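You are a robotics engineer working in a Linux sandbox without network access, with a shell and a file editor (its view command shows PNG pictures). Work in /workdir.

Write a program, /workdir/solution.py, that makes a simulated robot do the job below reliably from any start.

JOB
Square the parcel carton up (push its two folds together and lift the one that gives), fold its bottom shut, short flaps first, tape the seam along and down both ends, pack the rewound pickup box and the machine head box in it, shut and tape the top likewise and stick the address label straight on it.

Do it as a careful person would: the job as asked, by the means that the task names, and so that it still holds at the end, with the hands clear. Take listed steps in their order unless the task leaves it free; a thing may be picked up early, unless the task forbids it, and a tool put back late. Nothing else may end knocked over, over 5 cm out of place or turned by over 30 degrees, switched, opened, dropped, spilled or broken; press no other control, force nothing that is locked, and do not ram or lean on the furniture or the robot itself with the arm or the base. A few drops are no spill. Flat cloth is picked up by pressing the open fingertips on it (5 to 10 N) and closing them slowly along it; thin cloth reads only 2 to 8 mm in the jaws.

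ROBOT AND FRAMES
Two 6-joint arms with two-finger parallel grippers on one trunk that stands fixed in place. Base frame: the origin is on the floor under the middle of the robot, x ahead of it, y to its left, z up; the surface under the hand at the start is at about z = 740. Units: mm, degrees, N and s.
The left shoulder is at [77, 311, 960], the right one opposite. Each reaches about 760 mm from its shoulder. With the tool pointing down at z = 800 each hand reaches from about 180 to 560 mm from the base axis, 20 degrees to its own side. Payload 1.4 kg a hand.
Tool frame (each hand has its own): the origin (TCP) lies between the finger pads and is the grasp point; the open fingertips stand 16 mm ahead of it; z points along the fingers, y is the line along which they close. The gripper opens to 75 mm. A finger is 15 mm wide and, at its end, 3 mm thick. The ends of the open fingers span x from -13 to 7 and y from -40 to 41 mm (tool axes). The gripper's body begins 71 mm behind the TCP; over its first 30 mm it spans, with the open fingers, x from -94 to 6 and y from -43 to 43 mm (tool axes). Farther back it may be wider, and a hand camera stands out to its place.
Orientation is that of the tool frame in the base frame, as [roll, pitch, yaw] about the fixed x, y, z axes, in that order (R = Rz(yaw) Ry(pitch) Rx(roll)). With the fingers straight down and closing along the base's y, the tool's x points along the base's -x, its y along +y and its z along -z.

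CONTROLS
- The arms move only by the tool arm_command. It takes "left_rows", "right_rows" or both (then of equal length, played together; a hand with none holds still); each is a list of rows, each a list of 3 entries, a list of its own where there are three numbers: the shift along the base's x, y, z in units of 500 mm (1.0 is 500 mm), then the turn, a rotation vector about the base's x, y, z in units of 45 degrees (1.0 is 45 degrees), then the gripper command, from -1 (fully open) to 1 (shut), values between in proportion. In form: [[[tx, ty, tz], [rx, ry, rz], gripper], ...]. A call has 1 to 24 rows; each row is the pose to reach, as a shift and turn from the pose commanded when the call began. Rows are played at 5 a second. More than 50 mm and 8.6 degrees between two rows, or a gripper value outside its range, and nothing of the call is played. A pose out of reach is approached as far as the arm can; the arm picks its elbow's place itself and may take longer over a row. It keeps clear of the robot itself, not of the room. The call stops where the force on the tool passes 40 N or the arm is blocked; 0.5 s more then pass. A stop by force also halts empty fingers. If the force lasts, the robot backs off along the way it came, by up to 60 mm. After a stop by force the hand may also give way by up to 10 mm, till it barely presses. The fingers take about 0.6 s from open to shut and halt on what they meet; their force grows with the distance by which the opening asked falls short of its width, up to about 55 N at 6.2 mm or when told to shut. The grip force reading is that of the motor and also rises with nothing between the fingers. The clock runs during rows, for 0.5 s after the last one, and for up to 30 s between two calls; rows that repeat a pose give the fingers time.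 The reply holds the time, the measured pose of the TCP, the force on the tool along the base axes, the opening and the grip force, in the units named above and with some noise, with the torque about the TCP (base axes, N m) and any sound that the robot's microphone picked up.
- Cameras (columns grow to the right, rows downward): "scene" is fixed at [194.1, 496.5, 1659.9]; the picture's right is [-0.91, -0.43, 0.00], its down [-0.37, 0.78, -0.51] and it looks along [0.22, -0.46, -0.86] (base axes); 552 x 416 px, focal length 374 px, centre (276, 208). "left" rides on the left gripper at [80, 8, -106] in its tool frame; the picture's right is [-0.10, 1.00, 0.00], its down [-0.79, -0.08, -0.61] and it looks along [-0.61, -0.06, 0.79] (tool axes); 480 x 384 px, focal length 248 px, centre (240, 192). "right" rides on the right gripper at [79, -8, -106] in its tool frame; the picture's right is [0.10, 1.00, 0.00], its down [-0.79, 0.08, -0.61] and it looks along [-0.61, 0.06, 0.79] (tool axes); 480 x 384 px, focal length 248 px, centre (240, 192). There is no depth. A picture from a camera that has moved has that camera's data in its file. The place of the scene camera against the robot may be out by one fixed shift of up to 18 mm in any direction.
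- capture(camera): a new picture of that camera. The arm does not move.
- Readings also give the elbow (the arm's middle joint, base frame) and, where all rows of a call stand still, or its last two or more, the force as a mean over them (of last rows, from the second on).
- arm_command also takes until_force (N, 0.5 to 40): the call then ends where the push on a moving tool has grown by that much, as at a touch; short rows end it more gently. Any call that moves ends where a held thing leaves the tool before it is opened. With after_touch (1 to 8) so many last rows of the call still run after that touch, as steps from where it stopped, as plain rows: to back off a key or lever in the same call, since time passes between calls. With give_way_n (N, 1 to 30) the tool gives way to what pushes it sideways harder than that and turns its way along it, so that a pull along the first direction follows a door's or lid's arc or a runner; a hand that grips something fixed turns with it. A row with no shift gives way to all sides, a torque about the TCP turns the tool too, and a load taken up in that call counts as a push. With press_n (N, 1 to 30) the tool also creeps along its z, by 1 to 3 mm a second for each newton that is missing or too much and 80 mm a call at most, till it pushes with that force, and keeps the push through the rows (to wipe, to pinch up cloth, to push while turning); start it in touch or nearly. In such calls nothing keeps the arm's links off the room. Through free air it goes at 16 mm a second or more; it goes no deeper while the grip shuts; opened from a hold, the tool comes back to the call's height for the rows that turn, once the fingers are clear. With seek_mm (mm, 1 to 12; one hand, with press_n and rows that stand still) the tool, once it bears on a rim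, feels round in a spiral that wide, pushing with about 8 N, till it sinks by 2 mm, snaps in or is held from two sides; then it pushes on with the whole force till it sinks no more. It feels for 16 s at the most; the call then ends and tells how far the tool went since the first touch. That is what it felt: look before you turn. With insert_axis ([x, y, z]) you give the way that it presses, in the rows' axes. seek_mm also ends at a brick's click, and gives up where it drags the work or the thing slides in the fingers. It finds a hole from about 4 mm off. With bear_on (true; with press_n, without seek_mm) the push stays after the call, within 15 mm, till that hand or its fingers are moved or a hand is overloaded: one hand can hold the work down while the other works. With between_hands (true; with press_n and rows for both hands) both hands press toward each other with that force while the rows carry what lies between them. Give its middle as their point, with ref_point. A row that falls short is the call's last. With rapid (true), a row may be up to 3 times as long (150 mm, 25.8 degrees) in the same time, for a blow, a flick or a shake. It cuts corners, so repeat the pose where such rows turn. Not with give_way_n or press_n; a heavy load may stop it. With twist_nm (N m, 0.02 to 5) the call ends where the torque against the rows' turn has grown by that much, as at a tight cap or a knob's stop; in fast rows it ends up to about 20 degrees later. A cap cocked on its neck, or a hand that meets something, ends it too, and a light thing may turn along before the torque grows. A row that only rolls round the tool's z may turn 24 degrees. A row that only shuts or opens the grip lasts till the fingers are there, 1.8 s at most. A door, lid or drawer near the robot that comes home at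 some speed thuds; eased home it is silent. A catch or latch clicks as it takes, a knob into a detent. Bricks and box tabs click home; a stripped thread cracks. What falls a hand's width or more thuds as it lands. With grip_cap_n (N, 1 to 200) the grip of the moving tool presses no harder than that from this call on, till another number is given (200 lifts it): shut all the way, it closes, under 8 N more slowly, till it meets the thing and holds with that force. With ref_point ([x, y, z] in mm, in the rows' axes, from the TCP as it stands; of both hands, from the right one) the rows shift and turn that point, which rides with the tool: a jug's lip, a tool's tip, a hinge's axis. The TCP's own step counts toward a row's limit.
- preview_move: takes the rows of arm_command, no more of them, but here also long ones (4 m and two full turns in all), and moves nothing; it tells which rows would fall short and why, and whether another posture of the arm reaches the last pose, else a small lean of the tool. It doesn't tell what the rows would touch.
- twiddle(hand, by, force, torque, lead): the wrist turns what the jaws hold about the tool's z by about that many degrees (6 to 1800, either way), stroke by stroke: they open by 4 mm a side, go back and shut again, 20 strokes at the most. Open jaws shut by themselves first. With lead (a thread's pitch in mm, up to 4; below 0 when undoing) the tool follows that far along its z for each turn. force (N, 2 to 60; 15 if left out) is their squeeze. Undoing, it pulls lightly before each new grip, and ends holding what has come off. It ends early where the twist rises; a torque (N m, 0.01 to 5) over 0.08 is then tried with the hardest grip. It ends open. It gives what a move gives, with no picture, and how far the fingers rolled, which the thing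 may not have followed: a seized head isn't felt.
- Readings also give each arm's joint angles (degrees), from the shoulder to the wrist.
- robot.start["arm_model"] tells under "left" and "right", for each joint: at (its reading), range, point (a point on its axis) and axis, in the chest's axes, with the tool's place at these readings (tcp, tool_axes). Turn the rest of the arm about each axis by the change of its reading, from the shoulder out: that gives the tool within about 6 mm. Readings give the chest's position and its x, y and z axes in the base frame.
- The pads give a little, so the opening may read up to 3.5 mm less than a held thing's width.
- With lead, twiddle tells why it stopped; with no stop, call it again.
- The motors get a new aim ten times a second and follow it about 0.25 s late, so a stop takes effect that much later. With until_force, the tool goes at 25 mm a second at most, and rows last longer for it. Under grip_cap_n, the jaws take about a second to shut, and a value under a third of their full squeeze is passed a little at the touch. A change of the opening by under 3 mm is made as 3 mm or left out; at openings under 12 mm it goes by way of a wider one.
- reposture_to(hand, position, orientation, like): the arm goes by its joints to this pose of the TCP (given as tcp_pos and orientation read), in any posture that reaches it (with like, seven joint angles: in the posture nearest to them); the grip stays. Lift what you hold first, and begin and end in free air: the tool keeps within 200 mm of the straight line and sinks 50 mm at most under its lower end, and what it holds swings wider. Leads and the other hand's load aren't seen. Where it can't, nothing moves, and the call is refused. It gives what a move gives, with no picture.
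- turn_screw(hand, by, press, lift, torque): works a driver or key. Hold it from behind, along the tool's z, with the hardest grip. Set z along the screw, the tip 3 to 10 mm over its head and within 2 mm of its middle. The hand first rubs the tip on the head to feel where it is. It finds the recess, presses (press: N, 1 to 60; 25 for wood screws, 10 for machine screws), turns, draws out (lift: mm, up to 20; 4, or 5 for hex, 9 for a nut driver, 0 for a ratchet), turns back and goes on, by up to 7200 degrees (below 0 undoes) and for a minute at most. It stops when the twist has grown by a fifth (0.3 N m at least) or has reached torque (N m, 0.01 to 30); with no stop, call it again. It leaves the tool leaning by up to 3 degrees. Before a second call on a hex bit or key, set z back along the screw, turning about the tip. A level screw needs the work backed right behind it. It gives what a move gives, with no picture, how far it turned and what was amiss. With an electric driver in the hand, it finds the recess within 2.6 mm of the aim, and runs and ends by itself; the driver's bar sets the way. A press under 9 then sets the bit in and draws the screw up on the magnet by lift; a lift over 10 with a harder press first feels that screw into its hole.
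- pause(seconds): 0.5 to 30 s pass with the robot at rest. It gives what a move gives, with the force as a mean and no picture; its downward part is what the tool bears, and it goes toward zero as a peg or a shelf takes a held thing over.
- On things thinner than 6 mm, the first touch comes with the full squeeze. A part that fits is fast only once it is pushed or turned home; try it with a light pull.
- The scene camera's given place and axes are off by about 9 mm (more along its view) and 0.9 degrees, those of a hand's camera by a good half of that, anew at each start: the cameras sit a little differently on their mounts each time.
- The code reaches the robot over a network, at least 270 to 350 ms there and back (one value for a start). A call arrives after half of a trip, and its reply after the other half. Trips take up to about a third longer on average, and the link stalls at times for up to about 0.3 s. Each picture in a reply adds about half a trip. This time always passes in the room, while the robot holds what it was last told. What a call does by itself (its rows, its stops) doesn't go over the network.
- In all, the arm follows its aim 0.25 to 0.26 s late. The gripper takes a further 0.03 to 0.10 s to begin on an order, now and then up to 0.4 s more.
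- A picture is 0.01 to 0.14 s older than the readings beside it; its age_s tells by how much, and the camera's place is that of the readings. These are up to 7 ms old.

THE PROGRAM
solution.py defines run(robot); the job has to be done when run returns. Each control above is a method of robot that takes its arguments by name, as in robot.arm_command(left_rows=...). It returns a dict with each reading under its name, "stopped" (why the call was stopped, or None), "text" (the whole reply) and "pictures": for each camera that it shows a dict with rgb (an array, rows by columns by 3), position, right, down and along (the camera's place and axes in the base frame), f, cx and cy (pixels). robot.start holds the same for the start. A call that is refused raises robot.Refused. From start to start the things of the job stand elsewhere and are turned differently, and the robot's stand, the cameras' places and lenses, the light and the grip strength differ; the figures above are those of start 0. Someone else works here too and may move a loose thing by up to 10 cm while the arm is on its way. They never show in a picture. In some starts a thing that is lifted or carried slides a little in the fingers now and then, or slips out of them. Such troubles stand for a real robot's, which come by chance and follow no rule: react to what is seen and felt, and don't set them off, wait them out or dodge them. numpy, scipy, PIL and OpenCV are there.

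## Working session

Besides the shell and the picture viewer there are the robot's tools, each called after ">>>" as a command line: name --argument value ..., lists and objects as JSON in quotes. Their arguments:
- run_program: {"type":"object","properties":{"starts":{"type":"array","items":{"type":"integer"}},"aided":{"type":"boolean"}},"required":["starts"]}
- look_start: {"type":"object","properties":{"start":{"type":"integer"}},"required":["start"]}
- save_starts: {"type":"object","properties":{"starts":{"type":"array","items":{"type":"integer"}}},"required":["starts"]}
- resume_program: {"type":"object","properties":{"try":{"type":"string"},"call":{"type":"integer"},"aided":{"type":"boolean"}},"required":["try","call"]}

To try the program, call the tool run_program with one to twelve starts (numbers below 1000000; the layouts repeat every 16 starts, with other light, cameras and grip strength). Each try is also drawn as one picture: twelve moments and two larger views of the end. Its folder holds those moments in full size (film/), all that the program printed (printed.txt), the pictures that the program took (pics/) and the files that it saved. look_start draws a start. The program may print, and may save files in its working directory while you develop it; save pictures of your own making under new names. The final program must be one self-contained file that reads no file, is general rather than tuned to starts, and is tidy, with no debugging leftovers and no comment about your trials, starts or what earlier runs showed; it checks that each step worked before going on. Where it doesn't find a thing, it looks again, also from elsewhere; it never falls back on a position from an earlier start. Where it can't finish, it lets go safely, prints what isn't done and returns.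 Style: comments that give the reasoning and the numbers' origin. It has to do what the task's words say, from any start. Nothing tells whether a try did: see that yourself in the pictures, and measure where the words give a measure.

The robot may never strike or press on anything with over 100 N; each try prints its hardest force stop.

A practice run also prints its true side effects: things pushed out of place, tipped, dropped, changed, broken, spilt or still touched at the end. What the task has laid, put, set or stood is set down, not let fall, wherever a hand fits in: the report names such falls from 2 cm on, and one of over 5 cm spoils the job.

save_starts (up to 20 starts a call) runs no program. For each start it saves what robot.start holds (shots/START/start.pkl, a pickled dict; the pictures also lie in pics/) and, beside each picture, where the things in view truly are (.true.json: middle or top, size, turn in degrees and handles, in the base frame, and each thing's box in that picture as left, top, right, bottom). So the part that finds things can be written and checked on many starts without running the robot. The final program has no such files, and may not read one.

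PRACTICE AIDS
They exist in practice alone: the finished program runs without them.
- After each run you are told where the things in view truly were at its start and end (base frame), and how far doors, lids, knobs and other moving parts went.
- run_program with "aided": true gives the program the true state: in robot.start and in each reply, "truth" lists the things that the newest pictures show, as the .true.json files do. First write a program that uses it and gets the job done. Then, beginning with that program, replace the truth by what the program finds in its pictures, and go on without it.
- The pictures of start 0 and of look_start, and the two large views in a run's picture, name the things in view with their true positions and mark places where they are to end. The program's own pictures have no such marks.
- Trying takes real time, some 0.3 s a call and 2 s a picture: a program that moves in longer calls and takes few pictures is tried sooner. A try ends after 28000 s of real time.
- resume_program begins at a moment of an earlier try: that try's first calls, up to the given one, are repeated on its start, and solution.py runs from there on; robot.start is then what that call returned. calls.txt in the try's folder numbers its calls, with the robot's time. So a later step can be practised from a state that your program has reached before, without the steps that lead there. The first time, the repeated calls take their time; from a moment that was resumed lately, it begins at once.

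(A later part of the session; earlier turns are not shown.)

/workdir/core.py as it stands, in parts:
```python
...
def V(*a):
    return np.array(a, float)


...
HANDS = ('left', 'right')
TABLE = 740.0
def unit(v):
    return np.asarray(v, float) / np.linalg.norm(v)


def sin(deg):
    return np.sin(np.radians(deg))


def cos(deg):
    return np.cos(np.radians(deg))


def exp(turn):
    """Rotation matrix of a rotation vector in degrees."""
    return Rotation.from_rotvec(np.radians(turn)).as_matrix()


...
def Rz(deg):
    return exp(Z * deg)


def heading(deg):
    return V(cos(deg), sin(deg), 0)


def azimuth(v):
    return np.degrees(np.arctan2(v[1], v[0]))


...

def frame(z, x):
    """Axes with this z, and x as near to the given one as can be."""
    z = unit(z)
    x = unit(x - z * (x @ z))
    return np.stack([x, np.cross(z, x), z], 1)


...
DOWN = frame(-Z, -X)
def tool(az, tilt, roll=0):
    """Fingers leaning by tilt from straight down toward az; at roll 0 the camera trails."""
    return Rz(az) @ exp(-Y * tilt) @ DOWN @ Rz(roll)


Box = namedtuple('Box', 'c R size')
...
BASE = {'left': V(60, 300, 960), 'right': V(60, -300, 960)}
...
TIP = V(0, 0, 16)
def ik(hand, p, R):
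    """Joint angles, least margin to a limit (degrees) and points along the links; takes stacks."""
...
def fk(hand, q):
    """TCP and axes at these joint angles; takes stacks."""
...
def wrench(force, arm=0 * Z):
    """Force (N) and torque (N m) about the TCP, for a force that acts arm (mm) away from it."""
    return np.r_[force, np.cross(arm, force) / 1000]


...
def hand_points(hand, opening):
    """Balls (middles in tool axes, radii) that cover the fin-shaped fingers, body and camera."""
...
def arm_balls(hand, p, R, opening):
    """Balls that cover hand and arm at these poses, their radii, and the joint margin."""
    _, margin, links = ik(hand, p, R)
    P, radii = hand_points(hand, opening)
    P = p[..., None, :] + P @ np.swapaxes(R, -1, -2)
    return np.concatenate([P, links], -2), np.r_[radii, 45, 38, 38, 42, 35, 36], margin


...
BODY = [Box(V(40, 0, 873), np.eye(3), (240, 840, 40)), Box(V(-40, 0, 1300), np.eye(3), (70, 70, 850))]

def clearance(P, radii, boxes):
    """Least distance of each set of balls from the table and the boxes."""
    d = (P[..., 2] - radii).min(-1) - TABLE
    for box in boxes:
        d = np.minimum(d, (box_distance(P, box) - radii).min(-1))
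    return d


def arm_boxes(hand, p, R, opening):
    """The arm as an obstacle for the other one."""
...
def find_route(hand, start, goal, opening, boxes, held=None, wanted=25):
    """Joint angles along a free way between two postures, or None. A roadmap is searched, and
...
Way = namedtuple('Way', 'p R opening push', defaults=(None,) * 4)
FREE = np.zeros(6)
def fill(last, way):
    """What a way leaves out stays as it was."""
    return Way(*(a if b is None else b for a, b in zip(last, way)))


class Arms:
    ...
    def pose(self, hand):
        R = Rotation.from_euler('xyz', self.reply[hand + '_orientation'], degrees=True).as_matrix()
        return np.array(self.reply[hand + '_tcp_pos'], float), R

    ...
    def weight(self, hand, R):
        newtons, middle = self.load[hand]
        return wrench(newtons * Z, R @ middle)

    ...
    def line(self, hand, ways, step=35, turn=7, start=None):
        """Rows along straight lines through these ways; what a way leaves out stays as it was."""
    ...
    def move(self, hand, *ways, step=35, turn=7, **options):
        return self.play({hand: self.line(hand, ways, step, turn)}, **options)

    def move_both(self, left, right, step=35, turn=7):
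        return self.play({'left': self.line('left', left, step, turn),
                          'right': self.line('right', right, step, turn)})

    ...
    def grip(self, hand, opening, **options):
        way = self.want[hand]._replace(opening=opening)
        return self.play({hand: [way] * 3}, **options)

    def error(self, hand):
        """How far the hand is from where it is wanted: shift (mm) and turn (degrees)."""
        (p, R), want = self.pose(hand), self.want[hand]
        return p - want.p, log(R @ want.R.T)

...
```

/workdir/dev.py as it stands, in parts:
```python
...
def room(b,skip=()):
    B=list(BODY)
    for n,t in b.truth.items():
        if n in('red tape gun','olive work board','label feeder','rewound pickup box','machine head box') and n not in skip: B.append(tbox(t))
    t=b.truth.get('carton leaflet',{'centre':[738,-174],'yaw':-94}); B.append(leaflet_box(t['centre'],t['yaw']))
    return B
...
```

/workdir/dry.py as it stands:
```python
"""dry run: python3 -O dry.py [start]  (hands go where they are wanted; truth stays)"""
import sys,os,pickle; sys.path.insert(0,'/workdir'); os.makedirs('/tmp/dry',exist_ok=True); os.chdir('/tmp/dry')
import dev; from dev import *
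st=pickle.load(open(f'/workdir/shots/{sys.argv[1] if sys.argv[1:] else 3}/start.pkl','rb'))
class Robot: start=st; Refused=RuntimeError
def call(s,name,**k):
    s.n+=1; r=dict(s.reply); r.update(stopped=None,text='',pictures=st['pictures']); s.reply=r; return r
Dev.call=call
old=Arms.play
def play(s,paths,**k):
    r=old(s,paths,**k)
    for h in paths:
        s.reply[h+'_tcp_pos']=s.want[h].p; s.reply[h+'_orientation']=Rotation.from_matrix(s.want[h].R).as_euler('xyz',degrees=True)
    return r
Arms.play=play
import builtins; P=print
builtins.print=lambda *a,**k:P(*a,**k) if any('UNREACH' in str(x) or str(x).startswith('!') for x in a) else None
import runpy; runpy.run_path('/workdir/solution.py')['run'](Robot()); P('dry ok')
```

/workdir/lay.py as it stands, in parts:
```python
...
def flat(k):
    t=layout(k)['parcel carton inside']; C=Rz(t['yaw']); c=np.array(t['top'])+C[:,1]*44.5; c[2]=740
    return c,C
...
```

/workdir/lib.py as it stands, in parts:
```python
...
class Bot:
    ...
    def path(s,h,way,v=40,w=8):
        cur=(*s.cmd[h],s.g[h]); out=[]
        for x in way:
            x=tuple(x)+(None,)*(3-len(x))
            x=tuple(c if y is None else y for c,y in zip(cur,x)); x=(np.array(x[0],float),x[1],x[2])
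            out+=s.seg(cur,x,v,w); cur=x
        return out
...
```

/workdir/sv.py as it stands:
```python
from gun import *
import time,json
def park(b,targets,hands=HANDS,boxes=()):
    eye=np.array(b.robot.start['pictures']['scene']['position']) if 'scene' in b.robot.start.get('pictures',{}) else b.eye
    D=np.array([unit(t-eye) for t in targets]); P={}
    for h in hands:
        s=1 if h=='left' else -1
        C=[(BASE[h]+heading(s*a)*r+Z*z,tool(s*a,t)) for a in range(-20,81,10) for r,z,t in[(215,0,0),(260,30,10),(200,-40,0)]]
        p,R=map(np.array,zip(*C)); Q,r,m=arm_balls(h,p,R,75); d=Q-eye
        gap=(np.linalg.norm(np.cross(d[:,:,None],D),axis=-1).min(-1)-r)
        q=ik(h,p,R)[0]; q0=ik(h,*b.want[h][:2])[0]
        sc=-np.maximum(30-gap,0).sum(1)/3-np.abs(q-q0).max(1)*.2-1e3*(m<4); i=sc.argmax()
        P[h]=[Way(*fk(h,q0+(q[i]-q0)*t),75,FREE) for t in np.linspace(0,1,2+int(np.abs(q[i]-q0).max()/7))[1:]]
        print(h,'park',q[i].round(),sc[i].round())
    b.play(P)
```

```bash
cd /workdir; mkdir -p old; cp core.py dev.py ex.py gun.py sq.py sv.py dry.py old/; python3 - <<'EOF'
s=open('core.py').read()
s=s.replace('''    return Rotation.from_rotvec(np.radians(turn)).as_matrix()''','''    return cv2.Rodrigues(np.radians(turn))[0]''')
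s=s.replace('''def frame(z, x):
    """Axes with this z, and x as near to the given one as can be."""
    z = unit(z)
    x = unit(x - z * (x @ z))
    return np.stack([x, np.cross(z, x), z], 1)''','''def cross(a, b):
    return V(a[1] * b[2] - a[2] * b[1], a[2] * b[0] - a[0] * b[2], a[0] * b[1] - a[1] * b[0])


def frame(z, x):
    """Axes with this z, and x as near to the given one as can be."""
    z = unit(z)
    x = unit(x - z * (x @ z))
    return np.array([x, cross(z, x), z]).T''')
s=s.replace("return np.r_[force, np.cross(arm, force) / 1000]","return np.concatenate([force, cross(arm, force) / 1000])")
open('core.py','w').write(s)
EOF
cat > job.py <<'EOF'
from core import *


# ---------------------------------------------------------------- the things

# Carton: half the distances between the walls' middle planes, half the walls' height, a flap.
HALF = V(111.75, 76.75, 50.5)
FLAP, CARD = 76.0, 3.5
SIDES = {'left': X, 'right': -X, 'near': Y, 'far': -Y}
# From the walls' middle down to the table: on the open flaps, and on the shut bottom.
ON_FLAPS, ON_BOTTOM = HALF[2] + FLAP, HALF[2] + CARD
# With the seam at this azimuth the left arm comes along it and the right arm across it.
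SEAM = 135


class Carton(namedtuple('Carton', 'c R foot')):
    """Middle of the walls and axes: x along the seam to the left, z out of the end being worked on."""

    def at(self, x, y, z):
        return self.c + self.R @ V(x, y, z)

    def top(self, x, y, z=0):
        return self.at(x, y, ON_BOTTOM - 1 + z)

    def flap(self, side, angle):
        """Middle of the hinge and axes: y out of the outer face, z up the flap. 90 degrees is shut."""
        n = SIDES[side]
        hinge = n * HALF + Z * (HALF[2] - 4 * abs(n[0]))  # the short flaps fold under the long ones
        up, out = Z * cos(angle) - n * sin(angle), n * cos(angle) + Z * sin(angle)
        return self.at(*hinge), self.R @ np.array([cross(out, up), out, up]).T

    def flap_box(self, side, angle):
        hinge, F = self.flap(side, angle)
        return Box(hinge + F[:, 2] * FLAP / 2, F, (144 if SIDES[side][0] else 214, 12, FLAP))

    def walls(self):
        return [Box(self.at(*(n * (HALF + 4) + Z * (HALF[2] - self.foot) / 2)), self.R,
                    V(227, 157, HALF[2] + self.foot) * (1 - abs(n)) + 12 * abs(n)) for n in SIDES.values()]

    def block(self, flaps=FLAP):
        height = self.foot + HALF[2] + flaps
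        return Box(self.at(0, 0, height / 2 - self.foot), self.R, (227, 157, height))

    def pinch(self, side, angle, along, skew, sign, opening=0):
        """A grip on a long flap's faces, 20 mm from its edge."""
        hinge, F = self.flap(side, angle)
        z = self.R[:, 0] * sin(skew) - F[:, 2] * cos(skew)
        return Way(hinge + F[:, 2] * (FLAP - 20) + self.R[:, 0] * along, frame(z, sign * cross(F[:, 1], z)),
                   opening, FREE)


def tipped(edge, az, tilt, foot):
    """The carton on its way from lying (0) to standing (90), about the edge that it rolls over."""
    R = exp(heading(az) * (tilt - 90)) @ Rz(az)
    return Carton(edge - R @ V(0, HALF[1] + CARD / 2, -foot), R, foot)


# The gun's frame lies in its roller: x from the handle to the nose, y toward the roll, z along the axle.
GUN_PARTS = [((-107, 60, 0), (110, 110, 58)), ((-30, 12, 0), (84, 50, 58)), ((-231, 34.5, 0), (128, 22, 32))]
GUN_BALLS = np.array([(-285, 34.5, 0, 20), (-250, 34.5, 0, 20), (-107, 60, 0, 58), (-50, 15, 0, 32), (0, 0, 0, 28)])
GUN_WEIGHT, GUN_MIDDLE = 4.4, V(-115, 50, 0)
GOODS = {'rewound pickup box': V(110, 52, 40), 'machine head box': V(125, 50, 35)}
LABEL = V(114, 76, 0)

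Pose = namedtuple('Pose', 'p R')


def within(frame_, inner):
    return Pose(frame_.p + frame_.R @ inner.p, frame_.R @ inner.R)


def inverse(pose):
    return Pose(-pose.p @ pose.R, pose.R.T)


def gun_boxes(gun):
    return [Box(gun.p + gun.R @ V(*c), gun.R, size) for c, size in GUN_PARTS]


def handle_grip(lean, along, turn):
    """The hand in the gun's frame, its jaws across the handle."""
    return Pose(V(along, 34.5, 0), exp(-Y * lean) @ DOWN @ Rz(turn))


def taping(carton, along, up, tilt):
    """The gun with its roller on the seam's line, its handle rising by tilt toward where it goes."""
    t = carton.R[:, 0]
    return Pose(carton.top(along, 0, up), frame(cross(t, Z), -t * cos(tilt) - Z * sin(tilt)) @ np.diag([1, -1, -1]))


def at_tip(point, R, force=0 * Z, opening=0, tip=TIP):
    """The way that brings this point of the tool to a place, where it exerts a force."""
    return Way(point - R @ tip, R, opening, wrench(force, R @ tip))


def backed(way, by, opening=None):
    """The same way, drawn back along the fingers."""
    return Way(way.p - way.R[:, 2] * by, way.R, way.opening if opening is None else opening, FREE)


def raised(way, by, opening=None):
    return Way(way.p + Z * by, way.R, way.opening if opening is None else opening, FREE)


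def grown(boxes, by):
    return [Box(b.c, b.R, np.add(b.size, 2 * by)) for b in boxes]


def grid(*axes):
    return list(itertools.product(*axes))


OTHER = {'left': 'right', 'right': 'left'}


class Trouble(Exception):
    """A step didn't work."""


class Job(Arms):
    def __init__(self, robot):
        super().__init__(robot)
        self.things = {}  # name: the boxes that it takes up
        self.carries = {h: None for h in HANDS}  # balls round what a hand holds, in its axes

    # ------------------------------------------------------------ planning

    def room(self, *skip):
        return BODY + [box for name, boxes in self.things.items() if name not in skip for box in boxes]

    def arm(self, hand, *ways):
        """The arm at these ways, or where it is; the robot's own guard wants 40 mm between the hands."""
        return [box for way in ways or [self.want[hand]] for box in grown(arm_boxes(hand, *way[:3]), 12)]

    def rate(self, hand, paths, boxes, touched=(), held=None):
        """The least of joint margin and clearance along each path. Only the fingertips may come
        near the touched boxes, which are given for all ways of a path at once or for each one."""
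        p, R = (np.array([[way[i] for way in path] for path in paths]) for i in (0, 1))
        score = 1.5 * ik(hand, p, R)[1].min(1)
        able = score > 0
        for k, way in enumerate(paths[0]):
            P, radii, _ = arm_balls(hand, p[able, k], R[able, k], way.opening)
            palm = np.r_[hand_points(hand, 0)[0][:, 2] < -30, [True] * 6]
            near = touched[k] if touched and isinstance(touched[0], list) else touched
            gap = np.minimum(clearance(P, radii, boxes, -1e3), clearance(P[:, palm], radii[palm], near) + 4)
            if held is not None:
                load = p[able, k, None] + held[0] @ np.swapaxes(R[able, k], 1, 2)
                gap = np.minimum(gap, clearance(load, held[1], boxes, -1e3))
            score[able] = np.minimum(score[able], gap)
        return score

    def plan(self, hand, path, options, boxes, touched=(), cost=None, held=None):
        """The option whose path has the most room; beyond 22 mm (15 degrees) only its cost counts."""
        score = self.rate(hand, [path(*option) for option in options], boxes, touched, held)
        best = np.argmax(np.minimum(score, 22) + .02 * np.minimum(score, 50) - 100 * (score < 2)
                         - [cost(*option) if cost else 0 for option in options])
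        self.planned(hand, path, options[best], score[best])
        return options[best]

    def planned(self, hand, path, option, score):
        if score < 0:
            raise Trouble(f'the {hand} hand finds no room for {path.__name__}')

    def go(self, hand, way, *skip):
        """Through free air, round everything that is known."""
        last = self.want[hand]
        way = fill(last, way)
        ends = [ik(hand, w.p, w.R)[0] for w in (last, way)]
        route = find_route(hand, *ends, max(last.opening, way.opening),
                           self.room(*skip) + self.arm(OTHER[hand]), self.carries[hand])
        if route is None:
            raise Trouble(f'the {hand} hand finds no free way')
        route = np.vstack([route[1:-1:2], route[-1:]])
        self.play({hand: [Way(p, R, way.opening, FREE) for p, R in zip(*fk(hand, route))]})

    def play(self, paths, **options):
        stopped = super().play(paths, **options)
        if stopped:
            raise Trouble(stopped)

    def against(self, hand, ways, step=8):
        """Plays ways while the other hand, which holds the carton, takes up their level force."""
        rows, hold = self.line(hand, ways, step, 5), self.want[OTHER[hand]]
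        holds = [hold._replace(push=hold.push + wrench(-w.push[:3] * V(1, 1, 0), (w.p - hold.p) * V(1, 1, 0)))
                 for w in rows]
        self.play({hand: rows, OTHER[hand]: holds})
        self.want[OTHER[hand]] = hold

    def park(self, hand, *points):
        """Takes a hand out of the way, and out of the scene camera's sight of these points."""
        side, now = 1 if hand == 'left' else -1, ik(hand, *self.want[hand][:2])[0]
        rays = np.array([unit(point - self.eye) for point in points])

        def parking(az, out, up, tilt):
            return [Way(BASE[hand] + heading(side * az) * out + Z * up, tool(side * az, tilt), 75)]

        def cost(*option):
            way = parking(*option)[0]
            P, radii, _ = arm_balls(hand, way.p, way.R, 75)
            gap = np.linalg.norm(np.cross(P[:, None] - self.eye, rays), axis=-1).min(1) - radii
            return np.maximum(40 - gap, 0).sum() / 10 + np.abs(ik(hand, way.p, way.R)[0] - now).max() / 15

        options = [(az, *rest) for az in range(-10, 81, 10) for rest in [(215, 10, 0), (260, 50, 10)]]
        self.go(hand, parking(*self.plan(hand, parking, options, self.room(), cost=cost))[0])

    # ------------------------------------------------------------ squaring up

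    def square_up(self):
        """Pushes the folds together; the right one gives, and is lifted over the left wall's arc."""
        middle, (right, ahead, _) = self.flat.p, self.flat.R.T
        inward = {'left': right, 'right': -right}
        fold = {'left': middle - right * 113 - ahead * 15, 'right': middle + right * 263 - ahead * 15}

        def arc(hand, angle):
            return (right * (cos(angle) - 1) + Z * sin(angle) * .95) * 150 * (hand == 'right')

        def finger(hand, tilt, skew, roll):
            R = tool(azimuth(inward[hand]), tilt, roll)
            return R @ exp(Y * skew)

        R = {}
        for hand in HANDS:
            def pushing(*option):
                return [at_tip(fold[hand] + Z * 2 + by, finger(hand, *option))
                        for by in (-inward[hand] * 14, arc(hand, 45), arc(hand, 92))]

            options = grid((35, 42, 50), range(-40, 41, 8), (90, -90))
            option = self.plan(hand, pushing, options, self.room('carton'),
                               cost=lambda tilt, skew, roll: abs(tilt - 40) / 4 + abs(skew) / 4)
            R[hand] = finger(hand, *option)
            self.go(hand, at_tip(fold[hand] - inward[hand] * 14 + Z * 45, R[hand]))
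        self.confirm('carton')

        def both(*stages, step=8):
            self.move_both(*[[stage(h) for stage in stages] for h in HANDS], step=step)

        def tips():
            return {h: within(Pose(*self.pose(h)), Pose(TIP, np.eye(3))).p for h in HANDS}

        # The table gives the fingertips' height: the right one has to meet the upper layer.
        both(lambda h: at_tip(fold[h] - inward[h] * 14 + Z * 4, R[h]),
             lambda h: at_tip(fold[h] - inward[h] * 14, R[h], -Z * 4))
        for h, tip in tips().items():
            fold[h][2] = tip[2]
        fold['right'][2] += 7 - 6.5 * abs(R['right'][2, 0])

        def pushed(angle, newtons, gap=0, lift=0):
            return lambda h: at_tip(fold[h] + arc(h, angle) - inward[h] * gap, R[h],
                                    inward[h] * newtons + Z * (lift if h == 'right' else -3))

        both(pushed(0, 0, 14), pushed(0, 0, 14))
        fold['right'][2] -= self.error('right')[0][2]
        both(pushed(0, 0), pushed(0, 4), step=5)
        both(pushed(0, 16), pushed(0, 16))
        before = tips()
        self.note('pushed')
        both(*[pushed(angle, 16, lift=3) for angle in (0, 3, 6, 10, 14, 18)])
        self.note('lifted')
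        both(*[pushed(angle, newtons, lift=2) for angle, newtons in [(24, 13), (30, 9)]])
        after = tips()
        closer = (before['right'] - before['left'] - after['right'] + after['left']) @ right
        self.note(f'closer {closer:.0f}')
        both(*[pushed(angle, newtons) for angle, newtons in [(38, 6), (46, 4), (58, 3), (70, 3), (82, 2), (92, 2)]])
        self.note('upright')
        both(pushed(75, 0), lambda h: at_tip(fold[h] + arc(h, 70) - inward[h] * 40 + Z * 40, R[h]), step=15)
        self.expect_tube(tips()['left'])

    def expect_tube(self, left_tip):
        az = azimuth(-self.flat.R[:, 0])
        self.carton = tipped(self.flat.p + self.flat.R[:, 1] * ON_FLAPS, az, 0, ON_FLAPS)
        self.shear = 70
        self.things['carton'] = grown([self.carton.block()], 20)

    # ------------------------------------------------------------ turning the carton

    def stand_up(self):
        """Lifts the lying carton by its upper flap and stands it on the work spot, that flap's end up."""
        lying, foot = self.carton, self.carton.foot
        az, t = azimuth(lying.R[:, 0]), lying.R[:, 0]
        edge = lying.at(0, HALF[1] + CARD / 2, -foot)
        goal = self.spot + heading(SEAM + 90) * (HALF[1] + CARD / 2)
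        forward = heading(SEAM - 90)

        def sheared(angle):
            """Where the upper wall lies against its square place."""
            return (-t * cos(angle) + Z * (sin(angle) - 1)) * 2 * HALF[1]

        def standing_up(along, skew, sign, bent, tilts=(0, 25, 50, 70, 90)):
            ways = []
            for tilt in tilts:
                k = np.clip((tilt - 8) / 56, 0, 1)
                lift = np.interp(tilt, (0, 20, 64, 74), (0, 15, 15, 0))
                carton = tipped(edge + (goal - edge) * k + Z * lift, az + (SEAM - az) * k, tilt, foot)
                ways.append(carton.pinch('far', np.interp(tilt, (0, 70), (-22, bent)), along, skew, sign))
            return ways

        def stand(*option):
            ways = standing_up(*option)
            first = ways[0]._replace(p=ways[0].p + sheared(self.shear))
            return [backed(first, 60, 75), first, *ways, ways[-1]._replace(p=ways[-1].p + forward * 15 + Z * 25)]

        options = grid((-25, 0, 25), range(-45, 46, 15), (1, -1), (0, -8, -16, -24))
        option = self.plan('right', stand, options, self.room('carton'),
                           cost=lambda along, skew, sign, bent: abs(along) / 8 + abs(skew) / 15 - bent / 3)
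        before, first, square = stand(*option)[:3]
        self.go('right', before)
        self.confirm('carton')
        self.move('right', first._replace(opening=75), step=15)
        self.grip('right', 0)
        self.note('pinched')
        if abs(self.shear - 90) > 4:
            # Its creases spring back: bent to 130 degrees, the walls come to rest nearly square.
            self.move('right', *[Way(square.p + sheared(a), push=wrench(-Z * 2))
                                 for a in np.linspace(self.shear, 130, 8)], step=10)
            self.note('overbent')
            self.move('right', *[Way(square.p + sheared(a), push=FREE) for a in (120, 110, 100, 90)], step=10)
        self.load['right'] = 2.0, V(0, 0, 0)
        self.move('right', *standing_up(*option, tilts=range(5, 71, 5)), step=15)
        self.note('hanging')
        self.load['right'] = 0.0, V(0, 0, 0)
        self.move('right', *standing_up(*option, tilts=(74, 78, 82)), step=8)
        # Where the hanging edge has landed isn't known: go on forward and down till the hand sinks no more.
        lowest = standing_up(*option)[-1].p[2]
        for _ in range(10):
            height, way = self.pose('right')[0][2], self.want['right']
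            p = way.p + forward * 11
            p[2] = max(p[2] - 10, height - 14)
            self.move('right', Way(p), step=6)
            self.note('landing')
            if height - self.pose('right')[0][2] < 3 and height < lowest + 14:
                break
        self.move('right', Way(self.pose('right')[0] - forward * 10))
        self.grip('right', 50)
        self.move('right', raised(self.want['right'], 25), backed(raised(self.want['right'], 25), 25), step=20)
        self.carton, self.shear = tipped(goal, SEAM, 90, foot), 90
        self.things['carton'] = [self.carton.block()]

    def roll_over(self):
        """Lays the carton on its far wall. It hangs from two pads on its end walls, near the upper
        near edge, and turns between them by its own weight. Only the pads grip on card, not the
        fingers' backs, so each hand is open and bears with the inner edge of its lower fingertip."""
        carton = self.carton
        az, pivot = azimuth(carton.R[:, 0]), V(0, HALF[1] + CARD / 2 - 22, ON_BOTTOM - 1 - 36)
        last_az, start = 110, carton.at(*pivot)
        edge = self.spot - heading(last_az - 90) * 70
        arm = carton.R.T @ (start - carton.at(0, -HALF[1] - CARD / 2, -ON_FLAPS))

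        def landing(angle):
            return edge + Rz(last_az) @ exp(X * angle) @ arm

        high = TABLE + np.linalg.norm(arm) + 18
        stations = [(start, az), (start + Z * 25, az), (V(*start[:2], high) + heading(az - 90) * 30, az),
                    (V(*landing(52)[:2], high), last_az), *[(landing(a), last_az) for a in (62, 72, 81, 90)]]

        def pad(hand, option, station, gap=0, newtons=0, lift=0):
            (swing, roll), (p, az) = option, station
            out = heading(az) * (1 if hand == 'left' else -1)
            R = exp(heading(az) * swing) @ tool(azimuth(-out), 48, roll)
            return at_tip(p + out * (HALF[0] + CARD / 2 + gap), R, Z * lift - out * newtons, 75,
                          V(0, 37.5 * np.sign(R[:, 1] @ out), 16))

        grips = {}
        for hand in HANDS:
            def rolling(*option):
                return [pad(hand, option, stations[0], 25), *[pad(hand, option, s) for s in stations[::2]],
                        pad(hand, option, stations[-1], 25)]

            grips[hand] = self.plan(hand, rolling, grid(range(-50, 21, 10), (90, -90)), self.room('carton'),
                                    cost=lambda swing, roll: abs(swing + 15) / 10)
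            self.go(hand, pad(hand, grips[hand], stations[0], 25))
        self.confirm('carton')

        def both(*stages, step=10):
            self.move_both(*[[pad(h, grips[h], *stage) for stage in stages] for h in HANDS], step=step, turn=3)

        both((stations[0], 0, 0), (stations[0], 0, 7), step=7)
        self.note('squeezed')
        both(*[(s, 0, 7, 1.3) for s in stations[1:3]], step=7)
        self.note('lifted')
        both((stations[3], 0, 7, 1.3))
        self.note('carried')
        both(*[(s, 0, 7, .5) for s in stations[4:]], ((stations[-1][0] - Z * 5, last_az), 0, 7), step=8)
        self.note('laid')
        both((stations[-1], 0, 0), (stations[-1], 25, 0), ((stations[-1][0] + Z * 40, last_az), 35, 0), step=15)
        self.carton = tipped(edge + heading(last_az - 90) * (ON_FLAPS + ON_BOTTOM), last_az, 0, ON_BOTTOM)
        self.things['carton'] = [self.carton.block()]

    # ------------------------------------------------------------ folding shut

    def card(self, *skip):
        """The standing carton's walls and flaps."""
        return self.carton.walls() + [self.carton.flap_box(side, angle)
                                      for side, angle in self.flaps.items() if side not in skip]

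    def fold(self, hand, side, last, offset, boxes):
        """Pushes a flap down with the fingertip while the other hand holds the carton. The tip
        slides on card, so it pushes along the flap's normal: a crease takes about 1.3 N mm a mm."""
        carton, first = self.carton, self.flaps[side]
        strength = 2.8 if SIDES[side][0] else 5.0
        inward = azimuth(-carton.R @ SIDES[side])

        def way(option, angle):
            az, tilt, roll, rise = option
            hinge, F = carton.flap(side, angle)
            R = tool(inward + az, tilt * (1 - rise * np.clip(angle / 90, 0, 1)), roll)
            force = -F[:, 1] * strength * np.clip((angle - first) / 12, 0, 1)
            return at_tip(hinge + F @ V(0, 3, 62) + carton.R @ offset, R, force)

        angles = np.linspace(first - 24, last, 5)

        def folding(*option):
            return [way(option, angle) for angle in angles]

        options = grid(range(-90, 91, 15), (30, 40, 50, 60), range(-150, 181, 30), (0, .3, .6))
        touched = [self.card(side) + [carton.flap_box(side, max(angle, first))] for angle in angles]
        option = self.plan(hand, folding, options, self.room('carton') + boxes, touched,
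                           lambda az, tilt, roll, rise: abs(az) / 30 + abs(tilt - 45) / 20)
        self.things['carton'] = self.card()
        self.go(hand, way(option, first - 24))
        self.against(hand, [way(option, angle) for angle in np.r_[first - 12:last:6, last]])
        self.flaps[side] = last
        self.note('folded ' + side)
        return way(option, 45)

    def fold_short(self, hand, offset):
        """A short flap bent to 120 degrees comes to rest at about 65."""
        back = self.fold(hand, hand, 120, Y * offset, self.arm(OTHER[hand]))
        self.move_both(*[[back._replace(push=FREE), raised(back, 45)] if h == hand else [self.want[h]]
                         for h in HANDS], step=15)
        self.flaps[hand] = 65
        self.things['carton'] = self.card()

    def let_go(self, hand):
        self.move(hand, Way(push=FREE))
        self.grip(hand, 45)
        self.move(hand, backed(self.want[hand], 60), step=15)

    def shut(self):
        """Folds the four flaps, short ones first; ends with the left hand across the seam."""
        carton, t = self.carton, self.carton.R[:, 0]
        self.flaps = dict.fromkeys(SIDES, 0)

        # The carton slides at 1 N, so one hand always holds it by a long flap.
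        def holding(along, skew, sign):
            way = carton.pinch('near', 0, along, skew, sign)
            return [backed(way, 50, 50), way]

        option = self.plan('right', holding, grid((-50, -70), range(0, 61, 15), (1, -1)), self.room('carton'),
                           self.card('near'), lambda along, skew, sign: abs(skew - 40) / 10)
        before, hold = holding(*option)
        self.go('right', before)
        self.confirm('carton')
        self.move('right', hold._replace(opening=50), step=15)
        self.grip('right', 0)
        self.move('right', Way(push=wrench(-Z * 3)))
        self.note('holding')
        self.fold_short('left', 30)

        def corner(skew, sign, angles=(0, 45)):
            ways = [carton.pinch('far', angle, 88, skew, sign) for angle in angles]
            return [backed(ways[0], 55, 50), *ways]

        option = self.plan('left', corner, grid((-55, -65, -75), (1, -1)), self.room('carton'), self.card('far'),
                           lambda skew, sign: abs(skew + 65) / 5)
        before, hold, _ = corner(*option)
        self.go('left', before)
        self.move('left', hold._replace(opening=50), step=15)
        self.grip('left', 0)
        self.move('left', Way(push=wrench(-Z * 3)))
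        self.note('corner')
        self.let_go('right')
        self.fold_short('right', -30)

        # A long flap jams on short ones that stand up. The finger's fin is long enough to hold
        # both down, till the far flap has come over them.
        def fin(lean, off, up, newtons=0):
            R = exp(-t * lean) @ tool(azimuth(t), 42, 180)
            p = carton.at(57, off, HALF[2] - 2 + up) - R @ V(-7, 0, 16)
            return Way(p, R, 0, wrench(-Z * newtons, R @ V(-50, 0, -22)))

        def flattening(lean, off):
            return [fin(lean, off, up) for up in (75, 40, -4)]

        touched = [carton.flap_box('near', 0), carton.flap_box('far', 40)]
        fins = self.plan('right', flattening, grid(range(0, 31, 5), (0, 8, 16, 24)),
                         self.room('carton') + self.arm('left'), touched, lambda lean, off: lean / 8)
        self.go('right', fin(*fins, 75))
        self.move('right', fin(*fins, 40), fin(*fins, -4, 4), step=10)
        self.note('flattened')

        def turned(angle, moment):
            way = corner(*option, [angle])[1]
            push = wrench(-Z * 3, carton.flap('far', 0)[0] + t * 70 - way.p)
            return way._replace(push=push - np.r_[0, 0, 0, t * moment])

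        self.move('left', *[turned(angle, .22) for angle in (10, 20, 32, 42)], step=8, turn=4)
        self.move('right', fin(fins[0], fins[1] + 5, 20), fin(fins[0], fins[1] + 10, 90), step=15)
        self.move('left', turned(45, .25), turn=4)
        self.flaps.update(left=86, right=86, far=45)
        self.note('latched')

        self.fold('right', 'near', 90, -X * 30, self.arm('left'))
        press = self.want['right']
        self.move_both([turned(45, 0)._replace(push=FREE), turned(25, 0)._replace(push=FREE)],
                       [press._replace(push=wrench(-Z * 11, press.R @ TIP))], turn=5)
        self.flaps['far'] = 25
        self.let_go('left')
        self.fold('left', 'far', 90, X * 60, self.arm('right'))

        R = tool(azimuth(-t), 48)
        self.move_both([at_tip(carton.top(58, -12), R, -Z * 7), at_tip(carton.top(58, 0), R, -Z * 8, 44),
                        at_tip(carton.top(58, 0), R, -Z * 13, 44)], [self.want['right']], step=4, turn=5)
        self.move('right', Way(push=FREE))
        self.move('right', backed(raised(self.want['right'], 30), 40), step=20)
        self.things['carton'] = [carton.block(CARD)]
        self.note('shut')
EOF
python3 - <<'EOF'
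s=open('/workdir/core.py').read()
s=s.replace('''def clearance(P, radii, boxes):
    """Least distance of each set of balls from the table and the boxes."""
    d = (P[..., 2] - radii).min(-1) - TABLE''','''def clearance(P, radii, boxes, floor=TABLE):
    """Least distance of each set of balls from the table and the boxes."""
    d = (P[..., 2] - radii).min(-1) - floor''')
open('/workdir/core.py','w').write(s)
EOF
```

```text
(no output)
```

```bash
cd /workdir; ls
```

```text
__pycache__
core.py
dev.py
dry.py
ex.py
gun.py
job.py
kin.py
lay.py
lib.py
old
pics
runs
shots
solution.py
sq.py
start0
sv.py
t.py
t2.py
t3.py
t4.py
tab.py
tools.py
v
```

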